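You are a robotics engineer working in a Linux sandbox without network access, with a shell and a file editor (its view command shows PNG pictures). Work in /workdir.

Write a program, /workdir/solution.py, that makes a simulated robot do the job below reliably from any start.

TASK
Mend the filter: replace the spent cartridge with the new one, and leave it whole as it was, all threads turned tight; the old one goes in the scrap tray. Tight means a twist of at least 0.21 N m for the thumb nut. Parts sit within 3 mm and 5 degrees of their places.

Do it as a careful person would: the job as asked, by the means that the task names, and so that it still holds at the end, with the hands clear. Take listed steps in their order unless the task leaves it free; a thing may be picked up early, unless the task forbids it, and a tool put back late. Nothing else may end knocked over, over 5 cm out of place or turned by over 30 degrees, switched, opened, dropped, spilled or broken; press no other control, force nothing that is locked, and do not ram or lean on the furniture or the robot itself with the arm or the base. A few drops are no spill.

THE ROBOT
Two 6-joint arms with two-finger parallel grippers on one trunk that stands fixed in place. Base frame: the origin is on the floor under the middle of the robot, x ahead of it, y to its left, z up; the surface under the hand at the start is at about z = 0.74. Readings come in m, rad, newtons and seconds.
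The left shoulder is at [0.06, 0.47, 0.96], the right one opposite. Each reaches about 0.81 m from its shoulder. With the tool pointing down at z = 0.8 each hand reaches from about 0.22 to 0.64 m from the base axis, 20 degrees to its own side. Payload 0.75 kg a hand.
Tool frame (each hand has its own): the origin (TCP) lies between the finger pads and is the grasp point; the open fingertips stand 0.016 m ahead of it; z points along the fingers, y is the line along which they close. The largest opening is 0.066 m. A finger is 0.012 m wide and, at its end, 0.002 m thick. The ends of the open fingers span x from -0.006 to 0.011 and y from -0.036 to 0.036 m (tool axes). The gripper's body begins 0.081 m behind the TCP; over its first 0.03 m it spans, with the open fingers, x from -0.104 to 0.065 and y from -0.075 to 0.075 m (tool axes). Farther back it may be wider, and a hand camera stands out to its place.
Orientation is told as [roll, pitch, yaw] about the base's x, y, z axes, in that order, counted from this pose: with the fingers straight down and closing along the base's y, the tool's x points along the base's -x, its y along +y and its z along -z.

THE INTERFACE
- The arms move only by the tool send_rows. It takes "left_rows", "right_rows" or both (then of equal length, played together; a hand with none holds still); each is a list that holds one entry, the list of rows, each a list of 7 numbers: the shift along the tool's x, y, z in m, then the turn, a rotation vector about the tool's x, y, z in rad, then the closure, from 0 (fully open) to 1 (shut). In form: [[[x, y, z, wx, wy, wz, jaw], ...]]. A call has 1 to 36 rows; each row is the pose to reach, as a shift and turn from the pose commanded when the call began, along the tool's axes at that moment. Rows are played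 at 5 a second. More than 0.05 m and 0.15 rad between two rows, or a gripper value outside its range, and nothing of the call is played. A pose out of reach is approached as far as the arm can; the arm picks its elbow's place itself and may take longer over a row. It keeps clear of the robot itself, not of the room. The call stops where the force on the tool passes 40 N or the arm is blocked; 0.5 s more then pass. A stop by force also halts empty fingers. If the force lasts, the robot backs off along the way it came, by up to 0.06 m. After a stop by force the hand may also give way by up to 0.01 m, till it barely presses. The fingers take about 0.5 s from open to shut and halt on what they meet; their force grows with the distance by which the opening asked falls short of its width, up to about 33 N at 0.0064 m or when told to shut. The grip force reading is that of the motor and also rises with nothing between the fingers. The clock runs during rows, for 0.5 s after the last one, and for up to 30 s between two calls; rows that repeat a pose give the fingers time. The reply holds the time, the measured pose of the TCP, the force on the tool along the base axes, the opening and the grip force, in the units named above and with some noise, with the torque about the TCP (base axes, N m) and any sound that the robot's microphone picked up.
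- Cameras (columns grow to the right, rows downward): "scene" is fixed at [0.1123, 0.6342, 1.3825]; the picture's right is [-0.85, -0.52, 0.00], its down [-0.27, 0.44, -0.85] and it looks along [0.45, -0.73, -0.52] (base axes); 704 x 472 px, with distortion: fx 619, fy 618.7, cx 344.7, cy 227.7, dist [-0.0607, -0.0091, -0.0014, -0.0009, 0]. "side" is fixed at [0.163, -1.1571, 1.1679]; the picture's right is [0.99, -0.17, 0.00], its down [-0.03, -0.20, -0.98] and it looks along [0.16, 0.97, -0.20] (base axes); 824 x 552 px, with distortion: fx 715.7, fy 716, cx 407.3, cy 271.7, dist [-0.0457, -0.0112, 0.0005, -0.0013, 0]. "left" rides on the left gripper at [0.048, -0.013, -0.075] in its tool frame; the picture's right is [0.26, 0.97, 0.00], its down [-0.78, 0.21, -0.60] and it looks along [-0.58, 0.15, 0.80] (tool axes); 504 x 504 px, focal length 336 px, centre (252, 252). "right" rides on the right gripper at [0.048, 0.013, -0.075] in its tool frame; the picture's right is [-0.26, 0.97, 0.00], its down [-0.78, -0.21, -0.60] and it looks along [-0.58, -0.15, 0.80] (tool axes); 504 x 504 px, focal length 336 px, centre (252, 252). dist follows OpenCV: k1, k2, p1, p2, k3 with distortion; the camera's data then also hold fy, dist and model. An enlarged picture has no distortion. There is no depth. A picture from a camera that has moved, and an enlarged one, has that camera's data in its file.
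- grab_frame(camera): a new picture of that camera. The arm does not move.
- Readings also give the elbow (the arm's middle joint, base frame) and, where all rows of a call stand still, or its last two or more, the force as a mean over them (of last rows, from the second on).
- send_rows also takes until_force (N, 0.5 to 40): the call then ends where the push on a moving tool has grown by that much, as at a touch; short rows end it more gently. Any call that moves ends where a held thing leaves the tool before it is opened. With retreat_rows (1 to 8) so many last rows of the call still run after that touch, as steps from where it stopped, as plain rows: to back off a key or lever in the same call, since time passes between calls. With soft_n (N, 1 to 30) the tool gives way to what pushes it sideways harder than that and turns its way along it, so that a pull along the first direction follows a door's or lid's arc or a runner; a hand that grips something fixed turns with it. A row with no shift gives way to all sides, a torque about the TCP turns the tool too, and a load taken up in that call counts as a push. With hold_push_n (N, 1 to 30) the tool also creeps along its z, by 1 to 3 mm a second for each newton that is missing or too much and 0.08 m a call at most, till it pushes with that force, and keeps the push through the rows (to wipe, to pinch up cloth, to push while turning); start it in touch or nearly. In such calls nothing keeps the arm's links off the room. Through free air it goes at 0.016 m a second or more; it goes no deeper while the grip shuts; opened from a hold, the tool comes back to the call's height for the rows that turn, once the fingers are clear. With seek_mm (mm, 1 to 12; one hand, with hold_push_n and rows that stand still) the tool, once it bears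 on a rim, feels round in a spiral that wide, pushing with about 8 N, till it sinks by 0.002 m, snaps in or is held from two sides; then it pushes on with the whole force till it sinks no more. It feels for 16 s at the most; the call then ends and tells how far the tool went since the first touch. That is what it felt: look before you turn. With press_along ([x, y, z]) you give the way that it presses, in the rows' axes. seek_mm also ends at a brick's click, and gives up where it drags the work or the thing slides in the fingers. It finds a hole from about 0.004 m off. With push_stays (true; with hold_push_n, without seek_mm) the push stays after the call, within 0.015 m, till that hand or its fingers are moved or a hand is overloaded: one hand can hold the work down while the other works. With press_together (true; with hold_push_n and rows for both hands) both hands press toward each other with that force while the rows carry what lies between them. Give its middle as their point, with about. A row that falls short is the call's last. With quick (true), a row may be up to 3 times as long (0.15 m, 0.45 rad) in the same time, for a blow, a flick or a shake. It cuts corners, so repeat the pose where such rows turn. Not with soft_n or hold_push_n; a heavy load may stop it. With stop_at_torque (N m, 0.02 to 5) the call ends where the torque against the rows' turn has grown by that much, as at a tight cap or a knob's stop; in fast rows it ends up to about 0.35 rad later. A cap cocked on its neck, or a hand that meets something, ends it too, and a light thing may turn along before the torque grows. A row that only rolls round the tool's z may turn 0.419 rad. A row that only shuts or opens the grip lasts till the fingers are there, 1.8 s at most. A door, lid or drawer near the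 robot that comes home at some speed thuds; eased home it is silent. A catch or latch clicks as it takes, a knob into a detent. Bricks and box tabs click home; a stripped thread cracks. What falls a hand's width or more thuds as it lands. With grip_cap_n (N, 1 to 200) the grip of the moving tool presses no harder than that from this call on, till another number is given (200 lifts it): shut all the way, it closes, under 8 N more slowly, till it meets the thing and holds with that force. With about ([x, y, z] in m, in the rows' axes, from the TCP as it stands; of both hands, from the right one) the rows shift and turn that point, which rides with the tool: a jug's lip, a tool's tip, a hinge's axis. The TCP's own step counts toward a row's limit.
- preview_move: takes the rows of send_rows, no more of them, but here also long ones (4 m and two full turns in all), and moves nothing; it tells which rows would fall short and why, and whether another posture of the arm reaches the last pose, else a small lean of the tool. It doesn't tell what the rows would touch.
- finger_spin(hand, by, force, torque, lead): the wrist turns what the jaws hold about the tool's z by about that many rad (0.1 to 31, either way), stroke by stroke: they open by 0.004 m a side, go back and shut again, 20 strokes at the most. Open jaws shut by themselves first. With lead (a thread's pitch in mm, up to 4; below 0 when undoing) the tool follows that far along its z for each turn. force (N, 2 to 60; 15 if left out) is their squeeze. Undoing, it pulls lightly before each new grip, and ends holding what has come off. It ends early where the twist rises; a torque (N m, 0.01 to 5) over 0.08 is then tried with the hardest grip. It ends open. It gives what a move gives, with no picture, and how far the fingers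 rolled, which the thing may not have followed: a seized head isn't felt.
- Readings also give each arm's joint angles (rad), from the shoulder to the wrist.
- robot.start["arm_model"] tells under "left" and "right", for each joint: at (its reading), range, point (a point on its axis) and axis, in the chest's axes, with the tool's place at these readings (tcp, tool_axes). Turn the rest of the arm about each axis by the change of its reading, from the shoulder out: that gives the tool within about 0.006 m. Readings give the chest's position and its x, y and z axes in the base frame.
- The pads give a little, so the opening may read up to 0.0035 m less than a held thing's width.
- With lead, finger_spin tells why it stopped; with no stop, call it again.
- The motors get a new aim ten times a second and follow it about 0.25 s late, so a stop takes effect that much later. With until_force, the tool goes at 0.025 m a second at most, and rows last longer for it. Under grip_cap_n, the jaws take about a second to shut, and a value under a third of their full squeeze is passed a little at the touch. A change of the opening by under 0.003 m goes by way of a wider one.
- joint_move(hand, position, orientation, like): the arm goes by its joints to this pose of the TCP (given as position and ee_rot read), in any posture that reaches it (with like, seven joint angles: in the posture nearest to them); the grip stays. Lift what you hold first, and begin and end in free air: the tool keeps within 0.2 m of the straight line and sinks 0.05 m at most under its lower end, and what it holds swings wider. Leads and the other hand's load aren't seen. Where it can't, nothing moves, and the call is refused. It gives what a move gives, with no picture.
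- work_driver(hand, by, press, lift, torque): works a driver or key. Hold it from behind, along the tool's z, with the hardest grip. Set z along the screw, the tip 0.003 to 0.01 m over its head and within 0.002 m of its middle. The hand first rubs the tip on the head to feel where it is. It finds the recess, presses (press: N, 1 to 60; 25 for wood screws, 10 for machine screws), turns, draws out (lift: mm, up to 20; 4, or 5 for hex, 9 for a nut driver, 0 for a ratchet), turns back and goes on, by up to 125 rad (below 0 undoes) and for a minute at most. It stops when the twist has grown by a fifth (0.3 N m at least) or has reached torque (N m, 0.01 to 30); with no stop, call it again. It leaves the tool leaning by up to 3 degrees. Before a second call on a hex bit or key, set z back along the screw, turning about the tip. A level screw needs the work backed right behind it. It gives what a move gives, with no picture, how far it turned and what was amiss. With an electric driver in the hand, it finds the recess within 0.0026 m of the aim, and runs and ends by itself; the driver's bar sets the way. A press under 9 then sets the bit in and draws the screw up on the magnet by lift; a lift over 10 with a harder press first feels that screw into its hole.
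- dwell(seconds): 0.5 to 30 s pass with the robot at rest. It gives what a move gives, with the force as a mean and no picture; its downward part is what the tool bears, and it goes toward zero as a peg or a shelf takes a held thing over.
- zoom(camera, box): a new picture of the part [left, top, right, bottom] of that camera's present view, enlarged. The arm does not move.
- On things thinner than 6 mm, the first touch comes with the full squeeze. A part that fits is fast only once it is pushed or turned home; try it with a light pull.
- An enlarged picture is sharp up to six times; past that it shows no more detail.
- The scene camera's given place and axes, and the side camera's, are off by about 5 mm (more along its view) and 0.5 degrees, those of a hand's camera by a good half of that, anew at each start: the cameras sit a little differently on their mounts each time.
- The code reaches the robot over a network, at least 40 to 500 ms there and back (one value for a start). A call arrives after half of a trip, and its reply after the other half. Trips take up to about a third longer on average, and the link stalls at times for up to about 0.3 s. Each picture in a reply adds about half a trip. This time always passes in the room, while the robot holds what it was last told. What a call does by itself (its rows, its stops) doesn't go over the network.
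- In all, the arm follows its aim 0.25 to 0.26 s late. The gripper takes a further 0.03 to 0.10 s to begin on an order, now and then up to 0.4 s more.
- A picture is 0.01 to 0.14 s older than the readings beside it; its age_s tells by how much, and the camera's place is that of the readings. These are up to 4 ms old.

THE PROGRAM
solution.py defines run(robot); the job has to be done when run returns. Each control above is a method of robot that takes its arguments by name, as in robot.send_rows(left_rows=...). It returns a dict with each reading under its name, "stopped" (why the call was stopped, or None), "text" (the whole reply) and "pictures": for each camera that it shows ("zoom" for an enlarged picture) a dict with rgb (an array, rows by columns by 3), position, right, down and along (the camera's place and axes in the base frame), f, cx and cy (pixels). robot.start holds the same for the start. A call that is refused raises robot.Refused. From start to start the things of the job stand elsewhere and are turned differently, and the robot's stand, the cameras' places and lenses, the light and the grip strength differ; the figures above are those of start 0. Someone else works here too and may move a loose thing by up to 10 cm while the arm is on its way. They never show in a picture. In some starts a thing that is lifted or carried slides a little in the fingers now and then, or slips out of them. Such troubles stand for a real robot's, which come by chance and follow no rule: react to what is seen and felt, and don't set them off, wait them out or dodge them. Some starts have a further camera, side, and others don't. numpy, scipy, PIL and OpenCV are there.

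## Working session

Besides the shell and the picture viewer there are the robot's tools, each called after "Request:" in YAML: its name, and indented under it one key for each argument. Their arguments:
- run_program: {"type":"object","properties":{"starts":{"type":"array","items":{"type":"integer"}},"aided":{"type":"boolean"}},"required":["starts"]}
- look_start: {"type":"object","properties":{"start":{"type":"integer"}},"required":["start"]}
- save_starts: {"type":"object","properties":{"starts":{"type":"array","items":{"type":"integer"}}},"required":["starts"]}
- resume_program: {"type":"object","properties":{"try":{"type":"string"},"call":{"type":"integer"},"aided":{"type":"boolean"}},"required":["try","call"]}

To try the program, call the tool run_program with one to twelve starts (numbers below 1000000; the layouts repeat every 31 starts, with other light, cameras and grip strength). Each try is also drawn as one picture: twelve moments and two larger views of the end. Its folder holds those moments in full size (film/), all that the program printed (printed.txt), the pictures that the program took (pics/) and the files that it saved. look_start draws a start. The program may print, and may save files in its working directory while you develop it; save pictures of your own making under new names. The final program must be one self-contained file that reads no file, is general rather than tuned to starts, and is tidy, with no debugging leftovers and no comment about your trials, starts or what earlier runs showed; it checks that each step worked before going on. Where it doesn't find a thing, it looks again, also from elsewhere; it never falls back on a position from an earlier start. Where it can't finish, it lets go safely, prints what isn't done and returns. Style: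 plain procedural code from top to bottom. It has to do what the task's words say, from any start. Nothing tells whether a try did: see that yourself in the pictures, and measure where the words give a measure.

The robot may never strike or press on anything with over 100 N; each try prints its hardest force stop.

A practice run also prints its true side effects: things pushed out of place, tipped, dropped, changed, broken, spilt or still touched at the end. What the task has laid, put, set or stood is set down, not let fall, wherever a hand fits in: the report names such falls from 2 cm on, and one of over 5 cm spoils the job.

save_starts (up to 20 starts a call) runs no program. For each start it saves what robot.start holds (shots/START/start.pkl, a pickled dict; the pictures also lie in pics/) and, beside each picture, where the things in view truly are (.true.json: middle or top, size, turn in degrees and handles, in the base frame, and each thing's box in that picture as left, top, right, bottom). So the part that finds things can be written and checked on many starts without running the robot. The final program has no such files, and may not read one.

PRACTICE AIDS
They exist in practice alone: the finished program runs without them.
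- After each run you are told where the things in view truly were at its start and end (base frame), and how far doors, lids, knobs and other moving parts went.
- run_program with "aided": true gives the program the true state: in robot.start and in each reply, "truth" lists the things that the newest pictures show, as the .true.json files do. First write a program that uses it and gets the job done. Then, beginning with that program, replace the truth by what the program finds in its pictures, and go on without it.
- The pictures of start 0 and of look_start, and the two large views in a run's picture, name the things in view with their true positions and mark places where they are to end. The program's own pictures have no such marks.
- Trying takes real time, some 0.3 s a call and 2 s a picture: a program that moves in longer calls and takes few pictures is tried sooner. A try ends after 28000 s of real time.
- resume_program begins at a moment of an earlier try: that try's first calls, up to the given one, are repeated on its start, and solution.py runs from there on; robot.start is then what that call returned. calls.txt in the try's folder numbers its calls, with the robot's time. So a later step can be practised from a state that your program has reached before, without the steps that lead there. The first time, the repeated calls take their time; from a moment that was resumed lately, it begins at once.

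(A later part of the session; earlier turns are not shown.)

```bash
cd /workdir && sed -n 1,420p solution.py
```

```text
"""Replace the cartridge of the water filter.

The nut and the bell are taken off and stood on the table, the spent cartridge is set in the
scrap tray, and the new cartridge, the bell and the nut go on in that order. The arms' readings
are corrected by fitting the outline of the filter in the hand cameras, which also show how a
part sits in the fingers. Lengths are in metres, angles in radians.
"""
from itertools import groupby, product

import cv2
import numpy as np
from scipy.spatial.transform import Rotation

HANDS = ('left', 'right')
OTHER = {'left': 'right', 'right': 'left'}
TABLE = 0.74
UP = np.array([0.0, 0.0, 1.0])
DOWN = np.diag([-1.0, 1.0, -1.0])
NAMES = {'base': 'filter', 'nut': 'thumb nut', 'bell': 'filter bell', 'spent': 'spent cartridge',
         'new': 'new cartridge', 'tray': 'scrap tray'}


class Unfinished(Exception):
    """The job cannot be carried further."""


class Mishap(Exception):
    """A step went wrong in a way that another try may mend."""


# ---------------------------------------------------------------- poses

def turn(vector):
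    return Rotation.from_rotvec(vector).as_matrix()


def turn_vector(matrix):
    return Rotation.from_matrix(matrix).as_rotvec()


def pose(position, rotation=np.eye(3)):
    T = np.eye(4)
    T[:3, :3], T[:3, 3] = rotation, position
    return T


def inverse(T):
    return pose(-T[:3, :3].T @ T[:3, 3], T[:3, :3].T)


def apply(T, points):
    return points @ T[:3, :3].T + T[:3, 3]


def nudge(x):
    return pose(x[:3], turn(x[3:]))


def between(A, B):
    """The shift and turn that lead from pose A to pose B, in A's axes."""
    D = inverse(A) @ B
    return np.r_[D[:3, 3], turn_vector(D[:3, :3])]


def shifted(T, shift):
    return pose(T[:3, 3] + shift, T[:3, :3])


def at_height(T, z):
    return shifted(T, UP * (z - T[2, 3]))


def lean(T):
    return np.arccos(np.clip(T[2, 2], -1, 1))


def yaw_of(T):
    return np.arctan2(T[1, 0], T[0, 0])


def upright(T):
    return pose(T[:3, 3], turn(UP * yaw_of(T)))


def gap(a, b):
    return np.hypot(a[0] - b[0], a[1] - b[1])


def nearest_rotation(columns):
    U, _, V = np.linalg.svd(np.array(columns).T)
    return U @ V


# ---------------------------------------------------------------- arms

JOINTS = [0, 1, 3, 4, 5, 6]
FRICTION = np.array([3.0, 14.0, 7.0, 3.0, 4.0, 3.0]) * 1e-3    # half the dead band of each joint
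GIVE = np.array([0.0, 36.0, 24.0, 15.0, 15.0, 0.0]) * 1e-3      # each joint's sag per metre of lever
OPENING = 0.066
REACH = 0.598       # from shoulder to wrist
STRAIGHT = 0.28     # with less bend in the wrist, rows cannot be followed
SAFE_HEIGHT = TABLE + 0.2


def make_arm(start, hand):
    model, chest = start['arm_model'][hand], np.array(start['chest position'])
    axes = np.array(model['axis'])[JOINTS]
    tool = pose(np.array(model['tcp']) + chest, nearest_rotation(model['tool_axes']))
    return {'at': np.array(model['at'])[JOINTS], 'points': np.array(model['point'])[JOINTS] + chest,
            'axes': axes / np.linalg.norm(axes, axis=1, keepdims=True), 'spin': np.sign(axes[5] @ tool[:3, 2]),
            'tool': tool, 'command': tool,
            'error': np.zeros(9), 'mount': np.eye(4), 'jaw': 0.0, 'holds': None, 'astray': True}


def forward(arm, q):
    """The tool's pose and the Jacobian at joint angles q."""
    T, axes, points = np.eye(4), [], []
    for axis, point, angle in zip(arm['axes'], arm['points'], q - arm['at']):
        axes.append(T[:3, :3] @ axis)
        points.append(apply(T, point))
        R = cv2.Rodrigues(axis * angle)[0]
        T = T @ pose(point - R @ point, R)
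    T = T @ arm['tool']
    return T, np.vstack([np.cross(axes, T[:3, 3] - np.array(points)).T, np.array(axes).T])


def miss(goal, T):
    return np.r_[goal[:3, 3] - T[:3, 3], turn_vector(goal[:3, :3] @ T[:3, :3].T)]


def backward(arm, goal, q):
    """Joint angles near q for a pose; the forearm is kept from rolling where the wrist is straight."""
    weight = np.r_[1, 1, 1, 0.1, 0.1, 0.1]
    q = q.copy()
    for _ in range(40):
        T, J = forward(arm, q)
        J = J * weight[:, None]
        keep = np.diag([0, 0, 0, 1e-3 * np.exp(-(q[4] / STRAIGHT) ** 2), 0, 0])
        step = np.linalg.solve(J.T @ J + keep + 1e-6 * np.eye(6),
                               J.T @ (miss(goal, T) * weight) - keep @ q)
        q += step * min(1.0, 0.3 / (np.abs(step).max() + 1e-12))
        q[2] = max(q[2], 0.25)
        if np.abs(step).max() < 1e-5:
            break
    return q


def true_pose(arm, q=None, error=None):
    q = arm['q'] if q is None else q
    error = arm['error'] if error is None else error
    return shifted(forward(arm, q + error[:6])[0], error[6:])


def joints_for(arm, goal, q):
    offsets, shift = arm['error'][:6], arm['error'][6:]
    return backward(arm, shifted(goal, -shift), q + offsets) - offsets


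def note(S, reply):
    """Keeps the readings of a reply; the joint angles are sharpened with the finer tool pose."""
    for hand in HANDS:
        arm = S[hand]
        q = np.array(reply[hand + '_joint angles'])[JOINTS]
        read = pose(reply[hand + '_position'],
                    Rotation.from_euler('xyz', reply[hand + '_ee_rot']).as_matrix() @ DOWN)
        T, J = forward(arm, q)
        weight = np.r_[4, 4, 4, 1, 1, 1]
        J = J * weight[:, None]
        arm['q'] = q + np.linalg.solve(J.T @ J + np.eye(6), J.T @ (miss(read, T) * weight))
        arm['read'] = read
        arm['width'], arm['squeeze'] = reply[hand + '_gripper_width'], reply[hand + '_finger_force']
        arm['wrench'] = np.r_[reply.get(hand + '_mean force', reply[hand + '_force']),
                              reply[hand + '_torque']]
        if arm['holds']:
            S['at'][arm['holds']] = true_pose(arm) @ arm['grip']
    return reply


def sag(arm, q):
    return -GIVE * forward(arm, q)[1][2]


def heading(arm, position):
    away = position[..., :2] - arm['points'][1, :2]
    return np.arctan2(away[..., 1], away[..., 0])


def tool_pose(arm, position, tilt):
    """The tool at a position, pointing down and leaning away from its shoulder by tilt."""
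    return pose(position, turn(UP * heading(arm, position)) @ turn([0, -tilt, 0]) @ DOWN)


def to_wrist(arm, T):
    """The way from the shoulder to the wrist with the tool at T."""
    return T[:3, 3] - 0.2 * T[:3, 2] - arm['error'][6:] - arm['points'][1]


def stretch(arm, T):
    """How far the wrist is from the shoulder; a low wrist counts as farther, for the shoulder's end stop."""
    way = to_wrist(arm, T)
    return np.linalg.norm(way) + 0.3 * max(0.01 - way[2], 0)


def wrist_bend(arm, T):
    """The angle between the forearm and the tool at T."""
    x, y, z = way = to_wrist(arm, T)
    dip = np.arccos(min(np.linalg.norm(way) / 0.606, 1)) - np.arctan2(z, np.hypot(x, y))
    forearm = (turn(UP * np.arctan2(y, x)) @ turn([0, dip, 0]))[:, 0]
    return np.arccos(np.clip(forearm @ T[:3, 2], -1, 1))


def least_tilt(arm, position):
    """The least tilt with which the arm reaches a position with some ease."""
    return next((tilt for tilt in np.arange(0, 1.3, 0.01)
                 if stretch(arm, tool_pose(arm, position, tilt)) < REACH - 0.012), 1.3)


def within_reach(arm, T, pivot):
    """The pose T, leant about a pivot by as little as brings it within reach."""
    sideways = turn(UP * heading(arm, T[:3, 3]))[:, 1]
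    for extra in np.arange(0, 1.0, 0.004):
        leant = pose(pivot, turn(-extra * sideways)) @ pose(-pivot) @ T
        if stretch(arm, leant) < REACH:
            break
    return leant


def swing(S, hand, aim):
    """Goes to a posture by the joints. After that the commanded pose is known."""
    arm = S[hand]
    T = forward(arm, aim)[0]
    angles = Rotation.from_matrix(T[:3, :3] @ DOWN).as_euler('xyz')
    reply = note(S, S['robot'].joint_move(hand=hand, position=T[:3, 3].tolist(), orientation=angles.tolist(),
                                          like=np.insert(aim, 2, 0.0).tolist()))
    arm.update(command=T, aim=aim, astray=bool(reply['stopped']))
    if reply['stopped']:
        raise Mishap(reply['stopped'])


def send(S, hand, rows, **options):
    """Sends rows and keeps track of the commanded pose. Returns the reason for a stop, or None."""
    arm = S[hand]
    reply = note(S, S['robot'].send_rows(**{hand + '_rows': [np.array(rows).tolist()]}, **options))
    stopped = reply['stopped'] or ('a pose was out of reach' if 'out of reach' in reply['text'] else None)
    if stopped:
        arm.update(command=forward(arm, arm['q'] - sag(arm, arm['q']))[0], astray=True)
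    else:
        arm['command'] = arm['command'] @ nudge(np.array(rows[-1][:6]))
    arm['aim'] = backward(arm, arm['command'], arm['q'])
    return stopped


def play(S, hand, aims):
    """Sends the rows that lead through some postures."""
    arm = S[hand]
    poses, last = [], arm['command']
    for q in aims:
        step = between(last, forward(arm, q)[0])
        count = int(max(np.linalg.norm(step[:3]) / 0.047, np.linalg.norm(step[3:]) / 0.14)) + 1
        poses += [last @ nudge(step * k / count) for k in range(1, count + 1)]
        last = poses[-1]
    for first in range(0, len(poses), 36):
        stopped = send(S, hand, [[*between(arm['command'], T), arm['jaw']] for T in poses[first:first + 36]])
        if stopped:
            raise Mishap(stopped)


def follow(S, hand, path):
    """Takes the joints along a path, leading each by its friction, and leaves them at rest."""
    arm = S[hand]
    path = np.array([arm['q']] + path)
    leads = np.clip(np.diff(path, axis=0) / 4e-4, -1, 1) * FRICTION
    aims = [q - sag(arm, q) + lead for q, lead in zip(path, [leads[0], *leads])]
    aims += [aims[-1], aims[-1], aims[-1] - leads[-1]]
    for straight, part in groupby(aims, lambda q: abs(q[4]) < STRAIGHT):
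        if straight:
            for q in reversed(list(part)[::-3]):
                try:
                    swing(S, hand, q)
                except S['robot'].Refused:
                    play(S, hand, [q])
        else:
            play(S, hand, part)


def move(S, hand, *goals, pace=0.03):
    """Moves the true tool in straight lines through the goals, by at most pace a row."""
    arm = S[hand]
    T, q, path = true_pose(arm), arm['q'], []
    for goal in goals:
        step = between(T, goal)
        count = int(max(np.linalg.norm(step[:3]) / pace, np.linalg.norm(step[3:]) / 0.11)) + 1
        for k in range(1, count + 1):
            waypoint = T @ nudge(step * k / count)
            q = joints_for(arm, within_reach(arm, waypoint, waypoint[:3, 3]), q)
            path.append(q)
        T = goal
    follow(S, hand, path)


def settle(S, hand, goal, within=0.0015, tries=3):
    """Repeats a move until the readings agree with the goal; its height may be twice as far off."""
    for _ in range(tries):
        if np.linalg.norm((goal - true_pose(S[hand]))[:3, 3] * [1, 1, 0.5]) < within:
            break
        move(S, hand, goal, pace=0.012)


def travel(S, hand, goal):
    """Takes a hand to a pose by a way that leads over everything on the table."""
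    arm = S[hand]
    here = true_pose(arm)
    height = SAFE_HEIGHT + (SHAPES[arm['holds']]['pad'] if arm['holds'] else 0)
    ways = [at_height(T, height) for T in (here, goal) if T[2, 3] < height]
    if arm['astray'] or abs(arm['aim'][5]) > 1.0:
        move(S, hand, at_height(here, max(here[2, 3], height)))
        above = arm['read'][:3, 3] + 0.02 * UP
        swing(S, hand, backward(arm, tool_pose(arm, above, least_tilt(arm, above) + 0.1), arm['q']))
        ways = [at_height(goal, max(goal[2, 3], height))]
    elif gap(here[:3, 3], goal[:3, 3]) < 0.03 and np.linalg.norm(between(here, goal)[3:]) < 0.5:
        ways = []
    move(S, hand, *ways, goal)


def set_jaw(S, hand, opening):
    S[hand]['jaw'] = 1 - opening / OPENING
    send(S, hand, [[0, 0, 0, 0, 0, 0, S[hand]['jaw']]] * 3)


def roll_to(S, hand, angle, step=0.41, **options):
    """Rolls the wrist to an angle; greater is clockwise from behind. Returns the reason for a stop."""
    arm = S[hand]
    way = angle - arm['spin'] * arm['aim'][5]
    angles = np.linspace(0, way, int(abs(way) / step) + 2)[1:]
    return send(S, hand, [[0, 0, 0, 0, 0, a, arm['jaw']] for a in angles], **options)


# ---------------------------------------------------------------- outlines in pictures

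# What falls across an edge, from the inside of a thing to its outside, as weights on R, G, B.
CHANNELS = {'blue': (-1, 0, 1), 'plate': (1.3, -2.2, 0.9), 'dark': (-0.33, -0.33, -0.33),
            'black': (0, -0.3, -0.7), 'red': (0.5, -0.5, 0), 'any': (0, 0, 0)}


def project(picture, points):
    """Pixels of points given in the camera's frame."""
    depth = np.maximum(points[..., 2], 1e-3)
    x, y = points[..., 0] / depth, points[..., 1] / depth
    if picture.get('dist') is not None:
        k1, k2, p1, p2, k3 = picture['dist']
        s = np.minimum(x * x + y * y, 1.0)
        g = 1 + s * (k1 + s * (k2 + s * k3))
        x, y = (x * g + 2 * p1 * x * y + p2 * (s + 2 * x * x),
                y * g + p1 * (s + 2 * y * y) + 2 * p2 * x * y)
    return np.stack([picture['f'] * x + picture['cx'] - 0.5,
                     picture.get('fy', picture['f']) * y + picture['cy'] - 0.5], -1)


def camera_pose(picture):
    return pose(picture['position'],
                nearest_rotation([picture['right'], picture['down'], picture['along']]))


def colour_gains(picture):
    """The gains on R, G and B that take out a camera's colour cast, judged by the green of the table."""
    pixels = cv2.blur(picture['rgb'], (5, 5)).reshape(-1, 3).astype(np.float32)
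    R, G, B = pixels.T
    table = pixels[(2 * G - R - B > 0.04 * (R + G + B)) & (G > 100) & (G < 245)]
    if len(table) < 2000:
        return np.ones(3)
    return np.clip([0.864, 1, 0.923] * np.median(table[:, 1:2] / table, 0), 0.8, 1.25)


def prepare(picture, gains):
    """Adds the smoothed image in standard colours, where it is overexposed, and the camera's pose."""
    image = cv2.GaussianBlur(picture['rgb'].astype(np.float32), (0, 0), 0.8)
    glare = (image > [210, 246, 210]).all(2).astype(np.uint8)
    image *= gains * 190 / max(np.percentile(image[::4, ::4, 1], 85), 60)
    return dict(picture, image=image, glare=glare, pose=camera_pose(picture),
                masked=np.zeros(image.shape[:2], np.uint8))


def outline(edges, eye, spacing):
    """Points of a thing's edges as seen from eye: place, tangent, way out, channel, edge number."""
    parts = []
    for number, (kind, channel, *size) in enumerate(edges):
        if kind == 'line':
            a, b, out = map(np.array, size[:3])
            count = max(3, int(np.linalg.norm(b - a) / spacing))
            points = a + np.outer((np.arange(count) + 0.5) / count, b - a)
            if (eye - a) @ out > 0:
                points = points - UP * size[3]
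            along = np.tile((b - a) / np.linalg.norm(b - a), (count, 1))
            out = np.tile(out, (count, 1))
        elif kind == 'sides':
            radius, low, high = size
            if np.hypot(*eye[:2]) < 1.3 * radius:
                continue
            count = max(3, int((high - low) / spacing))
            half = np.arccos(radius / np.hypot(*eye[:2]))
            angle = np.repeat(np.arctan2(eye[1], eye[0]) + np.array([-half, half]), count)
            out = np.c_[np.cos(angle), np.sin(angle), 0 * angle]
            heights = low + (high - low) * (np.arange(count) + 0.5) / count
            points = radius * out + np.outer(np.tile(heights, 2), UP)
            along = np.tile(UP, (2 * count, 1))
        else:
            radius, height, chamfer = (*size, 0.0)[:3]
            angle = np.linspace(0, 2 * np.pi, max(16, int(2 * np.pi * radius / spacing)), False)
            out = np.c_[np.cos(angle), np.sin(angle), 0 * angle]
            if kind != 'ring':
                out = out[(out @ eye > radius) == (kind == 'near')]
            points, along = radius * out + UP * height, np.cross(UP, out)
            points += chamfer * (UP - out) * (eye[2] - height < radius - out @ eye)[:, None]
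        parts.append((points, along, out, np.tile(CHANNELS[channel], (len(points), 1)),
                      np.full(len(points), number)))
    return [np.concatenate(arrays) for arrays in zip(*parts)]


def hidden(points, eye, solids):
    """Which points lie behind one of the upright cylinders (radius, low, high)."""
```

```bash
cd /workdir && sed -n 420,860p solution.py
```

```text
    """Which points lie behind one of the upright cylinders (radius, low, high)."""
    ray = eye - points
    a = (ray[:, :2] ** 2).sum(1) + 1e-12
    b = (points[:, :2] * ray[:, :2]).sum(1)
    rise = np.where(np.abs(ray[:, 2]) < 1e-9, 1e-9, ray[:, 2])
    result = np.zeros(len(points), bool)
    for radius, low, high in solids:
        root = np.sqrt(np.maximum(b * b - a * ((points[:, :2] ** 2).sum(1) - radius ** 2), 0))
        ends = np.sort([(low - points[:, 2]) / rise, (high - points[:, 2]) / rise], axis=0)
        enter = np.maximum(np.maximum((-b - root) / a, ends[0]), 0)
        leave = np.minimum(np.minimum((-b + root) / a, ends[1]), 1)
        result |= (leave - enter) * np.linalg.norm(ray, axis=1) > 0.002
    return result


def visible_edges(picture, T, shape, screens, spacing):
    """The edge points in sight of a thing at T: place, pixel, normal in the picture, channel."""
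    seen = inverse(picture['pose']) @ T
    eye = inverse(seen)[:3, 3]
    points, along, out, channel, number = outline(shape['edges'], eye, spacing)
    good = (apply(seen, points)[:, 2] > 0.02) & ~hidden(points, eye, shape['solids'])
    for other, solids in screens:
        into = inverse(other) @ T
        good &= ~hidden(apply(into, points), apply(into, eye), solids)
    pixel = project(picture, apply(seen, points))
    along = project(picture, apply(seen, points + 1e-4 * along)) - pixel
    out = project(picture, apply(seen, points + 1e-4 * out)) - pixel
    normal = np.c_[along[:, 1], -along[:, 0]] / (np.linalg.norm(along, axis=1)[:, None] + 1e-12)
    normal[(normal * out).sum(1) < 0] *= -1
    good &= (pixel > 3).all(1) & (pixel < np.array(picture['masked'].shape[::-1]) - 4).all(1)
    good[good] = picture['masked'][pixel[good, 1].astype(int), pixel[good, 0].astype(int)] == 0
    return points[good], pixel[good], normal[good], channel[good], number[good]


def sample(image, pixels):
    return cv2.remap(image, pixels[..., 0].astype(np.float32), pixels[..., 1].astype(np.float32),
                     cv2.INTER_LINEAR, borderMode=cv2.BORDER_REPLICATE)


def contrast(drop, channel):
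    """How well the colour drops (points, places, 3) agree with each point's channel."""
    strength = np.einsum('npc,nc->np', drop, channel)
    free = ~channel.any(1)
    strength[free] = np.linalg.norm(drop[free], axis=2) / 1.7
    return np.maximum(strength, 0)


def profiles(picture, pixel, normal, channel, reach):
    """Edge strength at every half pixel up to reach on both sides of each point."""
    places = np.arange(-reach - 1, reach + 1.01, 0.5)
    colour = sample(picture['image'], pixel[:, None] + normal[:, None] * places[None, :, None])
    return contrast(colour[:, :-4] - colour[:, 4:], channel)


def nearest_peaks(strength, reach, width):
    """For each profile the offset of its most likely edge, and how clear that edge is."""
    places = np.arange(strength.shape[1]) * 0.5 - reach
    peak = np.zeros(strength.shape, bool)
    inner = strength[:, 1:-1]
    peak[:, 1:-1] = (inner >= strength[:, :-2]) & (inner > strength[:, 2:]) & (inner > 4)
    score = peak * strength / (strength + 25) * np.exp(-0.5 * (places / width) ** 2)
    rows, k = np.arange(len(strength)), np.clip(score.argmax(1), 1, strength.shape[1] - 2)
    a, b, c = strength[rows, k - 1], strength[rows, k], strength[rows, k + 1]
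    fine = np.clip(0.5 * (a - c) / np.minimum(a - 2 * b + c, -1e-6), -1, 1)
    return places[k] + 0.5 * fine, peak[rows, k] * b / (b + 10)


def edge_motion(picture, T, points, normal):
    """How far each edge point moves along its normal for each nudge of the thing."""
    seen = inverse(picture['pose']) @ T
    pixel = project(picture, apply(seen, points))
    return np.stack([((project(picture, apply(seen @ nudge(e), points)) - pixel) * normal).sum(1)
                     for e in 1e-5 * np.eye(6)], 1) / 1e-5


def pivoted(shifts, turns, pivot):
    """The spread of a round thing that may shift, and turn about the point at pivot on its axis."""
    spread = np.diag([*shifts, *turns, 1e-4])
    spread[:2, 3:5] = pivot * np.array([[0, -turns[1]], [turns[0], 0]])
    return spread


def search(picture, T, shape, screens, spread, rng):
    """A rough pose near T, by drawing ever narrower clouds of poses and scoring their edges."""
    points, pixel, normal, channel, _ = visible_edges(picture, T, shape, screens, shape['spacing'] * 2)
    if len(points) < 8:
        return T
    motion = edge_motion(picture, T, points, normal) @ spread
    wander = np.median(np.linalg.norm(motion, axis=1))
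    reach = int(np.clip(4 * wander, 8, 90))
    strength = profiles(picture, pixel, normal, channel, reach)
    strength = (strength / (strength + 20)).astype(np.float32)
    mean, cloud = np.zeros(6), np.eye(6)
    for level in range(7):
        blur = max(0.8, 0.3 * wander * 0.65 ** level)
        soft = cv2.GaussianBlur(strength, (int(blur * 8) | 1, 1), 2 * blur) * np.sqrt(blur)
        draws = rng.multivariate_normal(mean, cloud, 1200)
        draws[0] = mean
        offset = np.clip(((draws @ motion.T + reach) * 2 + 0.5).astype(int), 0, soft.shape[1] - 1)
        score = soft[np.arange(len(soft)), offset].sum(1) - 0.3 * (draws ** 2).sum(1)
        best = draws[np.argsort(-score)[:30]]
        mean, cloud = best[:10].mean(0), 1.3 * np.cov(best.T) + 1e-5 * np.eye(6)
    return T @ nudge(spread @ mean)


def refine(picture, T, shape, screens, prior, spread):
    """Draws the outline onto the nearest edges. Returns the pose, its match and its points."""
    stiffness = np.linalg.inv(spread @ spread.T)
    for width in (3, 2, 1.5, 1, 1, 1):
        points, pixel, normal, channel, _ = visible_edges(picture, T, shape, screens, shape['spacing'])
        if len(points) < 15:
            return T, 0.0, 0
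        reach = int(3 * width) + 1
        off, weight = nearest_peaks(profiles(picture, pixel, normal, channel, reach), reach, 1.5 * width)
        weight = weight / (1 + (off / (1.3 * width)) ** 2) ** 2
        J = edge_motion(picture, T, points, normal)
        T = T @ nudge(np.linalg.solve(J.T @ (J * weight[:, None]) / 2 + stiffness,
                                      J.T @ (weight * off) / 2 - stiffness @ between(prior, T)))
    # An edge with glare on both sides speaks neither for the pose nor against it.
    blind = sample(picture['glare'], pixel[:, None] + normal[:, None] * [[-3], [0], [3]]).all(1)
    return T, np.maximum(weight, 0.28 * blind).mean(), len(points)


def fit(picture, prior, shape, spread, screens=(), tries=3):
    """The pose of a thing expected at prior, with its match (0 to 1) and number of edge points.

    spread is the square root of the prior's covariance, in the thing's own axes; screens are
    the poses and solids of other things that may hide it.
    """
    rng = np.random.default_rng(0)
    stiffness = np.linalg.inv(spread @ spread.T)
    results = [refine(picture, prior, shape, screens, prior, spread)]
    for _ in range(tries):
        rough = search(picture, prior, shape, screens, spread, rng)
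        rough = search(picture, rough, shape, screens, 0.3 * spread, rng)
        results.append(refine(picture, rough, shape, screens, prior, spread))
    merit = [match * count - 0.5 * between(prior, T) @ stiffness @ between(prior, T)
             for T, match, count in results]
    best = results[int(np.argmax(merit))]
    return best


# ---------------------------------------------------------------- the things

def ring(radius, height, count=10):
    angle = np.arange(count) * 2 * np.pi / count
    return np.c_[radius * np.cos(angle), radius * np.sin(angle), np.full(count, height)]


def column(low, high):
    return np.outer(np.linspace(low, high, 5), UP)


def slab_edges(channel, x, y, height):
    """The outline of a slab that reaches x and y to each side."""
    edges = []
    for s in (-1, 1):
        edges += [('line', channel, (s * x, -y, height), (s * x, y, height), (s, 0, 0), height),
                  ('line', channel, (-x, s * y, height), (x, s * y, height), (0, s, 0), height)]
    return edges


# Each thing stands on its origin. Edges are what the outline fit looks for, solids what hides other
# edges, slabs its flat parts, and patches the colours by which it is first found on the table.
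# A part is gripped at the height pad, with the fingers told to go to shut, at a slant within tilts.
CARTRIDGE = {
    'edges': [('ring', 'any', 0.023, 0.094), ('near', 'any', 0.023, 0.087), ('ring', 'dark', 0.0086, 0.094),
              ('sides', 'any', 0.023, 0.002, 0.092), ('near', 'any', 0.023, 0.0)],
    'solids': [(0.023, 0.0, 0.094)], 'rings': [(0.023, 0.007), (0.023, 0.087), (0.0086, 0.0), (0.0086, 0.094)],
    'spacing': 0.0015, 'radius': 0.023, 'height': 0.094, 'pad': 0.072, 'shut': 0.041, 'tilts': (-0.45, 1.15)}
SHAPES = {
    'base': {
        'edges': [*slab_edges('plate', 0.052, 0.091, 0.0034), ('near', 'blue', 0.037, 0.004),
                  ('sides', 'blue', 0.037, 0.006, 0.036), ('far', 'blue', 0.037, 0.038)],
        'slabs': [(0.056, 0.095, 0.004), (0.012, 0.075, 0.035)],
        'solids': [(0.037, 0.004, 0.038), (0.004, 0.038, 0.151)], 'spacing': 0.0025, 'height': 0.151,
        'patches': [('blue', ring(0.023, 0.134)), ('blue', ring(0.035, 0.03)), ('dark', ring(0.008, 0.155)),
                    ('not green', ring(0.047, 0.004)), ('table', ring(0.125, 0.0, 16))]},
    'new': dict(CARTRIDGE, colours=('pale', 'not green'),
                patches=[('white', ring(0.016, 0.094)), ('not dark', column(0.02, 0.07)),
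                         ('not table', np.vstack([column(-0.01, 0.04), ring(0.003, 0.094, 4)])),
                         ('table', ring(0.04, 0.0, 16)), ('table', ring(0.034, 0.094, 16))]),
    'spent': dict(CARTRIDGE, colours=('brown', 'brown'), tilts=(-0.45, 0.9),
                  patches=[('brown', ring(0.016, 0.094)), ('brown', column(0.02, 0.07))]),
    'bell': {
        'edges': [('near', 'blue', 0.029, 0.097), ('near', 'any', 0.029, 0.102), ('ring', 'any', 0.0048, 0.104),
                  ('far', 'blue', 0.029, 0.102, 0.002), ('sides', 'any', 0.029, 0.01, 0.1)],
        'solids': [(0.029, 0.0, 0.102)], 'rings': [(0.029, 0.097), (0.0048, 0.104)], 'colours': ('bluish', 'blue'),
        'spacing': 0.002, 'radius': 0.029, 'height': 0.104, 'pad': 0.086, 'shut': 0.053, 'tilts': (-0.45, 1.15),
        'patches': [('blue', ring(0.014, 0.104)), ('blue', ring(0.024, 0.104)), ('table', ring(0.04, 0.104, 16))]},
    'nut': {
        'edges': [('far', 'black', 0.0161, 0.021), ('sides', 'black', 0.0161, 0.007, 0.021),
                  ('near', 'black', 0.0161, 0.007), ('ring', 'any', 0.0043, 0.021)],
        'solids': [(0.0161, 0.007, 0.021), (0.008, 0.0, 0.007)], 'rings': [(0.0043, 0.0), (0.0043, 0.021)],
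        'spacing': 0.0012, 'radius': 0.016, 'height': 0.021, 'pad': 0.014, 'shut': 0.0225, 'tilts': (-0.6, 0.8),
        'patches': [('black', ring(0.01, 0.018)), ('black', ring(0.01, 0.01)),
                    ('not black', ring(0.026, 0.014, 16))]},
    'tray': {
        'edges': slab_edges('red', 0.075, 0.06, 0.028), 'slabs': [(0.077, 0.062, 0.028), (0.071, 0.056, 0.004)],
        'solids': [], 'spacing': 0.003, 'radius': 0.09, 'height': 0.028,
        'patches': [('ruddy', ring(0.025, 0.01)), ('ruddy', ring(0.057, 0.02, 16)),
                    ('table', ring(0.1, 0.02, 24))]},
}
SEAT = {'spent': 0.030, 'new': 0.030, 'bell': 0.030, 'nut': 0.134}
ROD_TIP = 0.151
BEHIND = 0.09       # from so far behind the filter's axis on, tall things may stand

# One finger of the open hand in the tool's frame: outer edge, tip, inner edge; and a hull round it.
FINGER = np.array([[12.36, 43.71, -4.0], [8.2, 35.32, 16.03], [7.07, 33.12, 16.3],
                   [-1.49, 32.98, 16.1], [-9.66, 35.21, -7.0]]) * 1e-3
FINGER_HULL = np.array([[9, 35, 17], [8, 32, 17], [-3, 32, 17], [-26, 38, -50], [-26, 80, -50],
                        [24, 62, -45]]) * 1e-3


def finger_shape():
    edges = []
    for side in (1, -1):
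        p = FINGER * [1, side, 1]
        edges += [('line', 'dark', p[0], p[1], (1, 0, 0), 0), ('line', 'dark', p[2], p[3], (0, -side, 1), 0),
                  ('line', 'dark', p[3], p[4], (-1, -side, 0), 0)]
    return {'edges': edges, 'solids': [], 'spacing': 0.0006}


def assembled(parts):
    """The base with parts on it, given as heights by name, as one shape."""
    shape = dict(SHAPES['base'])
    for name, z in parts.items():
        edges = [(kind, channel, radius, size[0] + z, *(h + z * (kind == 'sides') for h in size[1:]))
                 for kind, channel, radius, *size in SHAPES[name]['edges'] if radius > 0.01]
        shape['edges'] = shape['edges'] + (edges if name != 'spent' or 'bell' not in parts else [])
        shape['solids'] = shape['solids'] + [(r, low + z, high + z) for r, low, high in SHAPES[name]['solids']]
    if not parts:
        shape['edges'] = shape['edges'] + [('sides', 'any', 0.004, 0.046, 0.149)]
    return shape


def all_round(name):
    """A part's shape with the edges that may show whichever way up it is."""
    shape = SHAPES[name]
    rims = [(radius, z) for radius, *ends in shape['solids'] for z in ends] + shape['rings']
    return dict(shape, edges=[('sides', 'any', *solid) for solid in shape['solids']]
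                + [('ring', 'any', *rim) for rim in rims])


def shape_seen(picture, name, T):
    """The shape by which a part at T is best followed in a picture."""
    eye = apply(inverse(T), picture['pose'][:3, 3])
    return SHAPES[name] if eye[2] > SHAPES[name]['height'] + 0.02 else all_round(name)


def middle(name, T):
    return apply(T, UP * SHAPES[name]['height'] / 2)


def lowest(name, T):
    """The height of the lowest point of a part at T."""
    return T[2, 3] + min(z * T[2, 2] - radius * np.sin(lean(T))
                         for radius, *ends in SHAPES[name]['solids'] for z in ends)


def resting(name, place, angle, yaw=0.0):
    """The pose of a part that rests on a place, with its top leant by angle toward yaw."""
    T = pose(np.zeros(3), turn(UP * yaw) @ turn([0, angle, 0]))
    return shifted(T, place - np.r_[middle(name, T)[:2], lowest(name, T)])


def lying_patches(name, yaw):
    """The colours on and round a long part that lies with its top toward yaw."""
    radius, height, (body, top) = (SHAPES[name][key] for key in ('radius', 'height', 'colours'))
    core, aside = column(0.1 * height, 0.9 * height), np.array([0, radius + 0.012, 0])
    around = np.vstack([core + aside, core - aside, -0.03 * UP, (height + 0.03) * UP])
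    T = resting(name, np.zeros(3), np.pi / 2, yaw)
    return [(body, apply(T, core)), (top, apply(T, ring(radius / 2, height - 0.002, 4))),
            ('not ' + body, apply(T, around))]


# ---------------------------------------------------------------- finding things on the table

GRID_STEP = 0.005
GRID = np.stack(np.meshgrid(np.arange(0.12, 0.76, GRID_STEP), np.arange(-0.6, 0.6, GRID_STEP), [TABLE],
                            indexing='ij'), -1)[:, :, 0]


def distances(place):
    return np.linalg.norm(GRID[..., :2] - place[:2], axis=2)


def depth_in(cells):
    """For each cell how far it lies inside a set of cells."""
    return cv2.distanceTransform(cells.astype(np.uint8), cv2.DIST_L2, 5) * GRID_STEP


def colour_maps(picture):
    """For each colour of the job how much each pixel looks like it, from 0 to 1."""
    def above(value, limit, soft):
        return np.clip(0.5 + (value - limit) / soft, 0, 1)

    R, G, B = picture['image'].transpose(2, 0, 1)
    total = R + G + B + 30
    green = above((2 * G - R - B) / total, 0.04, 0.03) * above(total, 200, 80)
    table = np.maximum(green, picture['glare'])
    red = above((R - G) / total, 0.12, 0.06) * above((B - G) / total, -0.05, 0.04)
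    brown = above((R - B) / total, 0.12, 0.06) * above((G - B) / total, 0.05, 0.04)
    dark, bluish = above(-total, -230, 100), above((B - R) / total, 0.08, 0.06)
    grey = (1 - table) * (1 - bluish) * (1 - np.maximum(red, brown))
    maps = {'green': green, 'table': table, 'dark': dark, 'white': (1 - green) * above(total, 520, 120),
            'bluish': bluish, 'blue': above((B - R) / total, 0.15, 0.1), 'brown': brown,
            'ruddy': np.maximum(red, brown), 'pale': grey * (1 - dark), 'black': grey * above(-total, -420, 100)}
    return {**maps, **{'not ' + colour: 1 - share for colour, share in maps.items()}}


def on_grid(picture, colours, offset, unseen):
    """The colour map's value at each table cell shifted by offset."""
    seen = apply(inverse(picture['pose']), GRID + offset)
    pixel = project(picture, seen).astype(np.float32)
    pixel[(seen[..., 2] < 0.03) | (np.hypot(seen[..., 0], seen[..., 1]) > 1.2 * seen[..., 2])] = -10
    colours = np.where(picture['masked'] > 0, unseen, colours).astype(np.float32)
    return cv2.remap(colours, pixel[..., 0], pixel[..., 1], cv2.INTER_LINEAR,
                     borderMode=cv2.BORDER_CONSTANT, borderValue=unseen)


def candidates(picture, patches, allowed=True, count=3, apart=0.035):
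    """The places on the table whose colours best suit some patches, each with its score."""
    maps = colour_maps(picture)
    shares = [np.mean([on_grid(picture, maps[colour], point, 0.3) for point in points], 0)
              for colour, points in patches]
    score = np.prod(shares, 0) ** (1 / len(shares)) * allowed
    places = []
    for _ in range(count):
        best = np.unravel_index(score.argmax(), score.shape)
        near = distances(GRID[best]) < apart
        if score[best] > 0.5:
            places.append((GRID[near & (score > score[best] - 0.02)].mean(0), score[best]))
        score = score * ~near
    return places


# ---------------------------------------------------------------- looking

# Doubt about an arm's six joint offsets and its shift, before and after it has first seen the filter.
FIRST_DOUBT = np.array([0.012, 0.012, 0.012, 0.03, 0.03, 0.045, 0.015, 0.015, 0.003])
LATER_DOUBT = np.array([0.003, 0.003, 0.003, 0.008, 0.008, 0.008, 0.002, 0.002, 0.002])


def grab(S, camera):
    return prepare(S['robot'].grab_frame(camera=camera)['pictures'][camera], S['gains'][camera])


def calibrate_mount(S, hand):
    """Finds from the open fingers how the camera really sits on the hand."""
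    arm = S[hand]
    picture = grab(S, hand)
    T, match, _ = fit(picture, arm['read'], finger_shape(), np.diag([0.003] * 3 + [0.002] * 3), tries=4)
    if match > arm.get('mount match', 0.4):
        arm['mount'], arm['mount match'] = inverse(T) @ arm['read'], match


def mask(picture, corners):
    """Rules out what lies behind the hull of some points, given in the camera's frame."""
    hull = cv2.convexHull(np.clip(project(picture, corners), -3e4, 3e4).astype(np.int32))
    cv2.fillConvexPoly(picture['masked'], hull, 1)
    cv2.polylines(picture['masked'], [hull], True, 1, 5)


def photo(S, hand):
    """A picture from a hand, with the camera's corrected pose and the fingers masked."""
    arm = S[hand]
    picture = grab(S, hand)
    picture['on tool'] = arm['mount'] @ inverse(forward(arm, arm['q'])[0]) @ picture['pose']
    picture['pose'] = true_pose(arm) @ picture['on tool']
    for side in (1, -1):
        corners = (FINGER_HULL + [0, (arm['width'] - OPENING) / 2, 0]) * [1, side, 1]
        mask(picture, apply(inverse(picture['on tool']), corners))
    return picture


def mask_load(S, hand, picture):
    """The picture with the part that the hand holds, if any, masked too."""
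    name = S[hand]['holds']
    if name:
        corners = np.vstack([ring(SHAPES[name]['radius'] + 0.003, z, 16) for z in (0, SHAPES[name]['height'])])
        mask(picture, apply(inverse(picture['pose']) @ S['at'][name], corners))
    return picture


def covers(S, *ignored):
    """What may hide an edge: the solids of all known things but the ignored ones."""
    return [(T, SHAPES[name]['solids']) for name, T in S['at'].items() if name not in ignored]


def locate_hand(S, hand, picture, doubt=LATER_DOUBT):
    """Corrects the arm's error from where the filter shows in its picture. Tells whether it did."""
    arm, base = S[hand], S['at']['base']

    def apparent(error):
        return picture['pose'] @ inverse(true_pose(arm, error=error) @ picture['on tool']) @ base

    A = np.stack([between(base, apparent(arm['error'] + e)) / 1e-5 for e in 1e-5 * np.eye(9)], 1) * doubt
    T, match, count = fit(picture, base, assembled(S['mounted']), np.linalg.cholesky(A @ A.T),
                          covers(S, 'base', *S['mounted']), tries=5 if doubt is FIRST_DOUBT else 2)
    good = match > 0.33 and count > 100
    if good:
        for _ in range(3):
            arm['error'] = arm['error'] + doubt * (np.linalg.pinv(A) @ between(apparent(arm['error']), T))
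        picture['pose'] = true_pose(arm) @ picture['on tool']
    return good


def outlook(arm, angle):
    """A pose high over the table, turned by angle from straight ahead toward the robot's middle."""
    shoulder = arm['points'][1]
    ahead = np.array([np.cos(angle), -np.sign(shoulder[1]) * np.sin(angle), 0])
    return tool_pose(arm, shoulder * [1, 1, 0] + 0.3 * ahead + UP * (TABLE + 0.29), -0.15)


def sight(S, hand, tilt, doubt=LATER_DOUBT):
    """Brings an empty hand to a view of the filter and corrects the arm's error there."""
    arm, foot = S[hand], S['at']['base'][:3, 3]
    ahead = turn(UP * heading(arm, foot))[:, 0]
    for back, height in ((0.04, 0.2), (0.09, 0.24), (0.14, 0.22)):
        back += 0.05 * (doubt is FIRST_DOUBT) + 0.9 * height * np.tan(min(tilt, 0.7))
        travel(S, hand, tool_pose(arm, foot - back * ahead + UP * height, min(tilt, 0.7)))
        if locate_hand(S, hand, photo(S, hand), doubt):
            return
    raise Unfinished('the %s hand cannot make out the filter' % hand)


def spot_filter(S, picture):
    """Takes the filter's place from a picture, if it shows there."""
    spread = np.diag([0.008, 0.008, 0.004, 0.025, 0.025, 0.15])
    places = candidates(picture, SHAPES['base']['patches'], count=2)
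    fits = [fit(picture, pose(place, turn(UP * yaw)), assembled(S['mounted']), spread, tries=1)
            for place, _ in places for yaw in np.arange(-1.2, 1.8, 0.4)]
    T, match, count = max(fits, key=lambda result: result[1] * result[2], default=(None, 0, 0))
    if match < 0.38 or count < 200:
        return False
    eye, ray = picture['pose'][:3, 3], T[:3, 3] - picture['pose'][:3, 3]
    S['at']['base'] = upright(pose(eye + ray * (TABLE - eye[2]) / ray[2], T[:3, :3]))
    for name, z in S['mounted'].items():
        S['at'][name] = shifted(S['at']['base'], UP * z)
    return True
```

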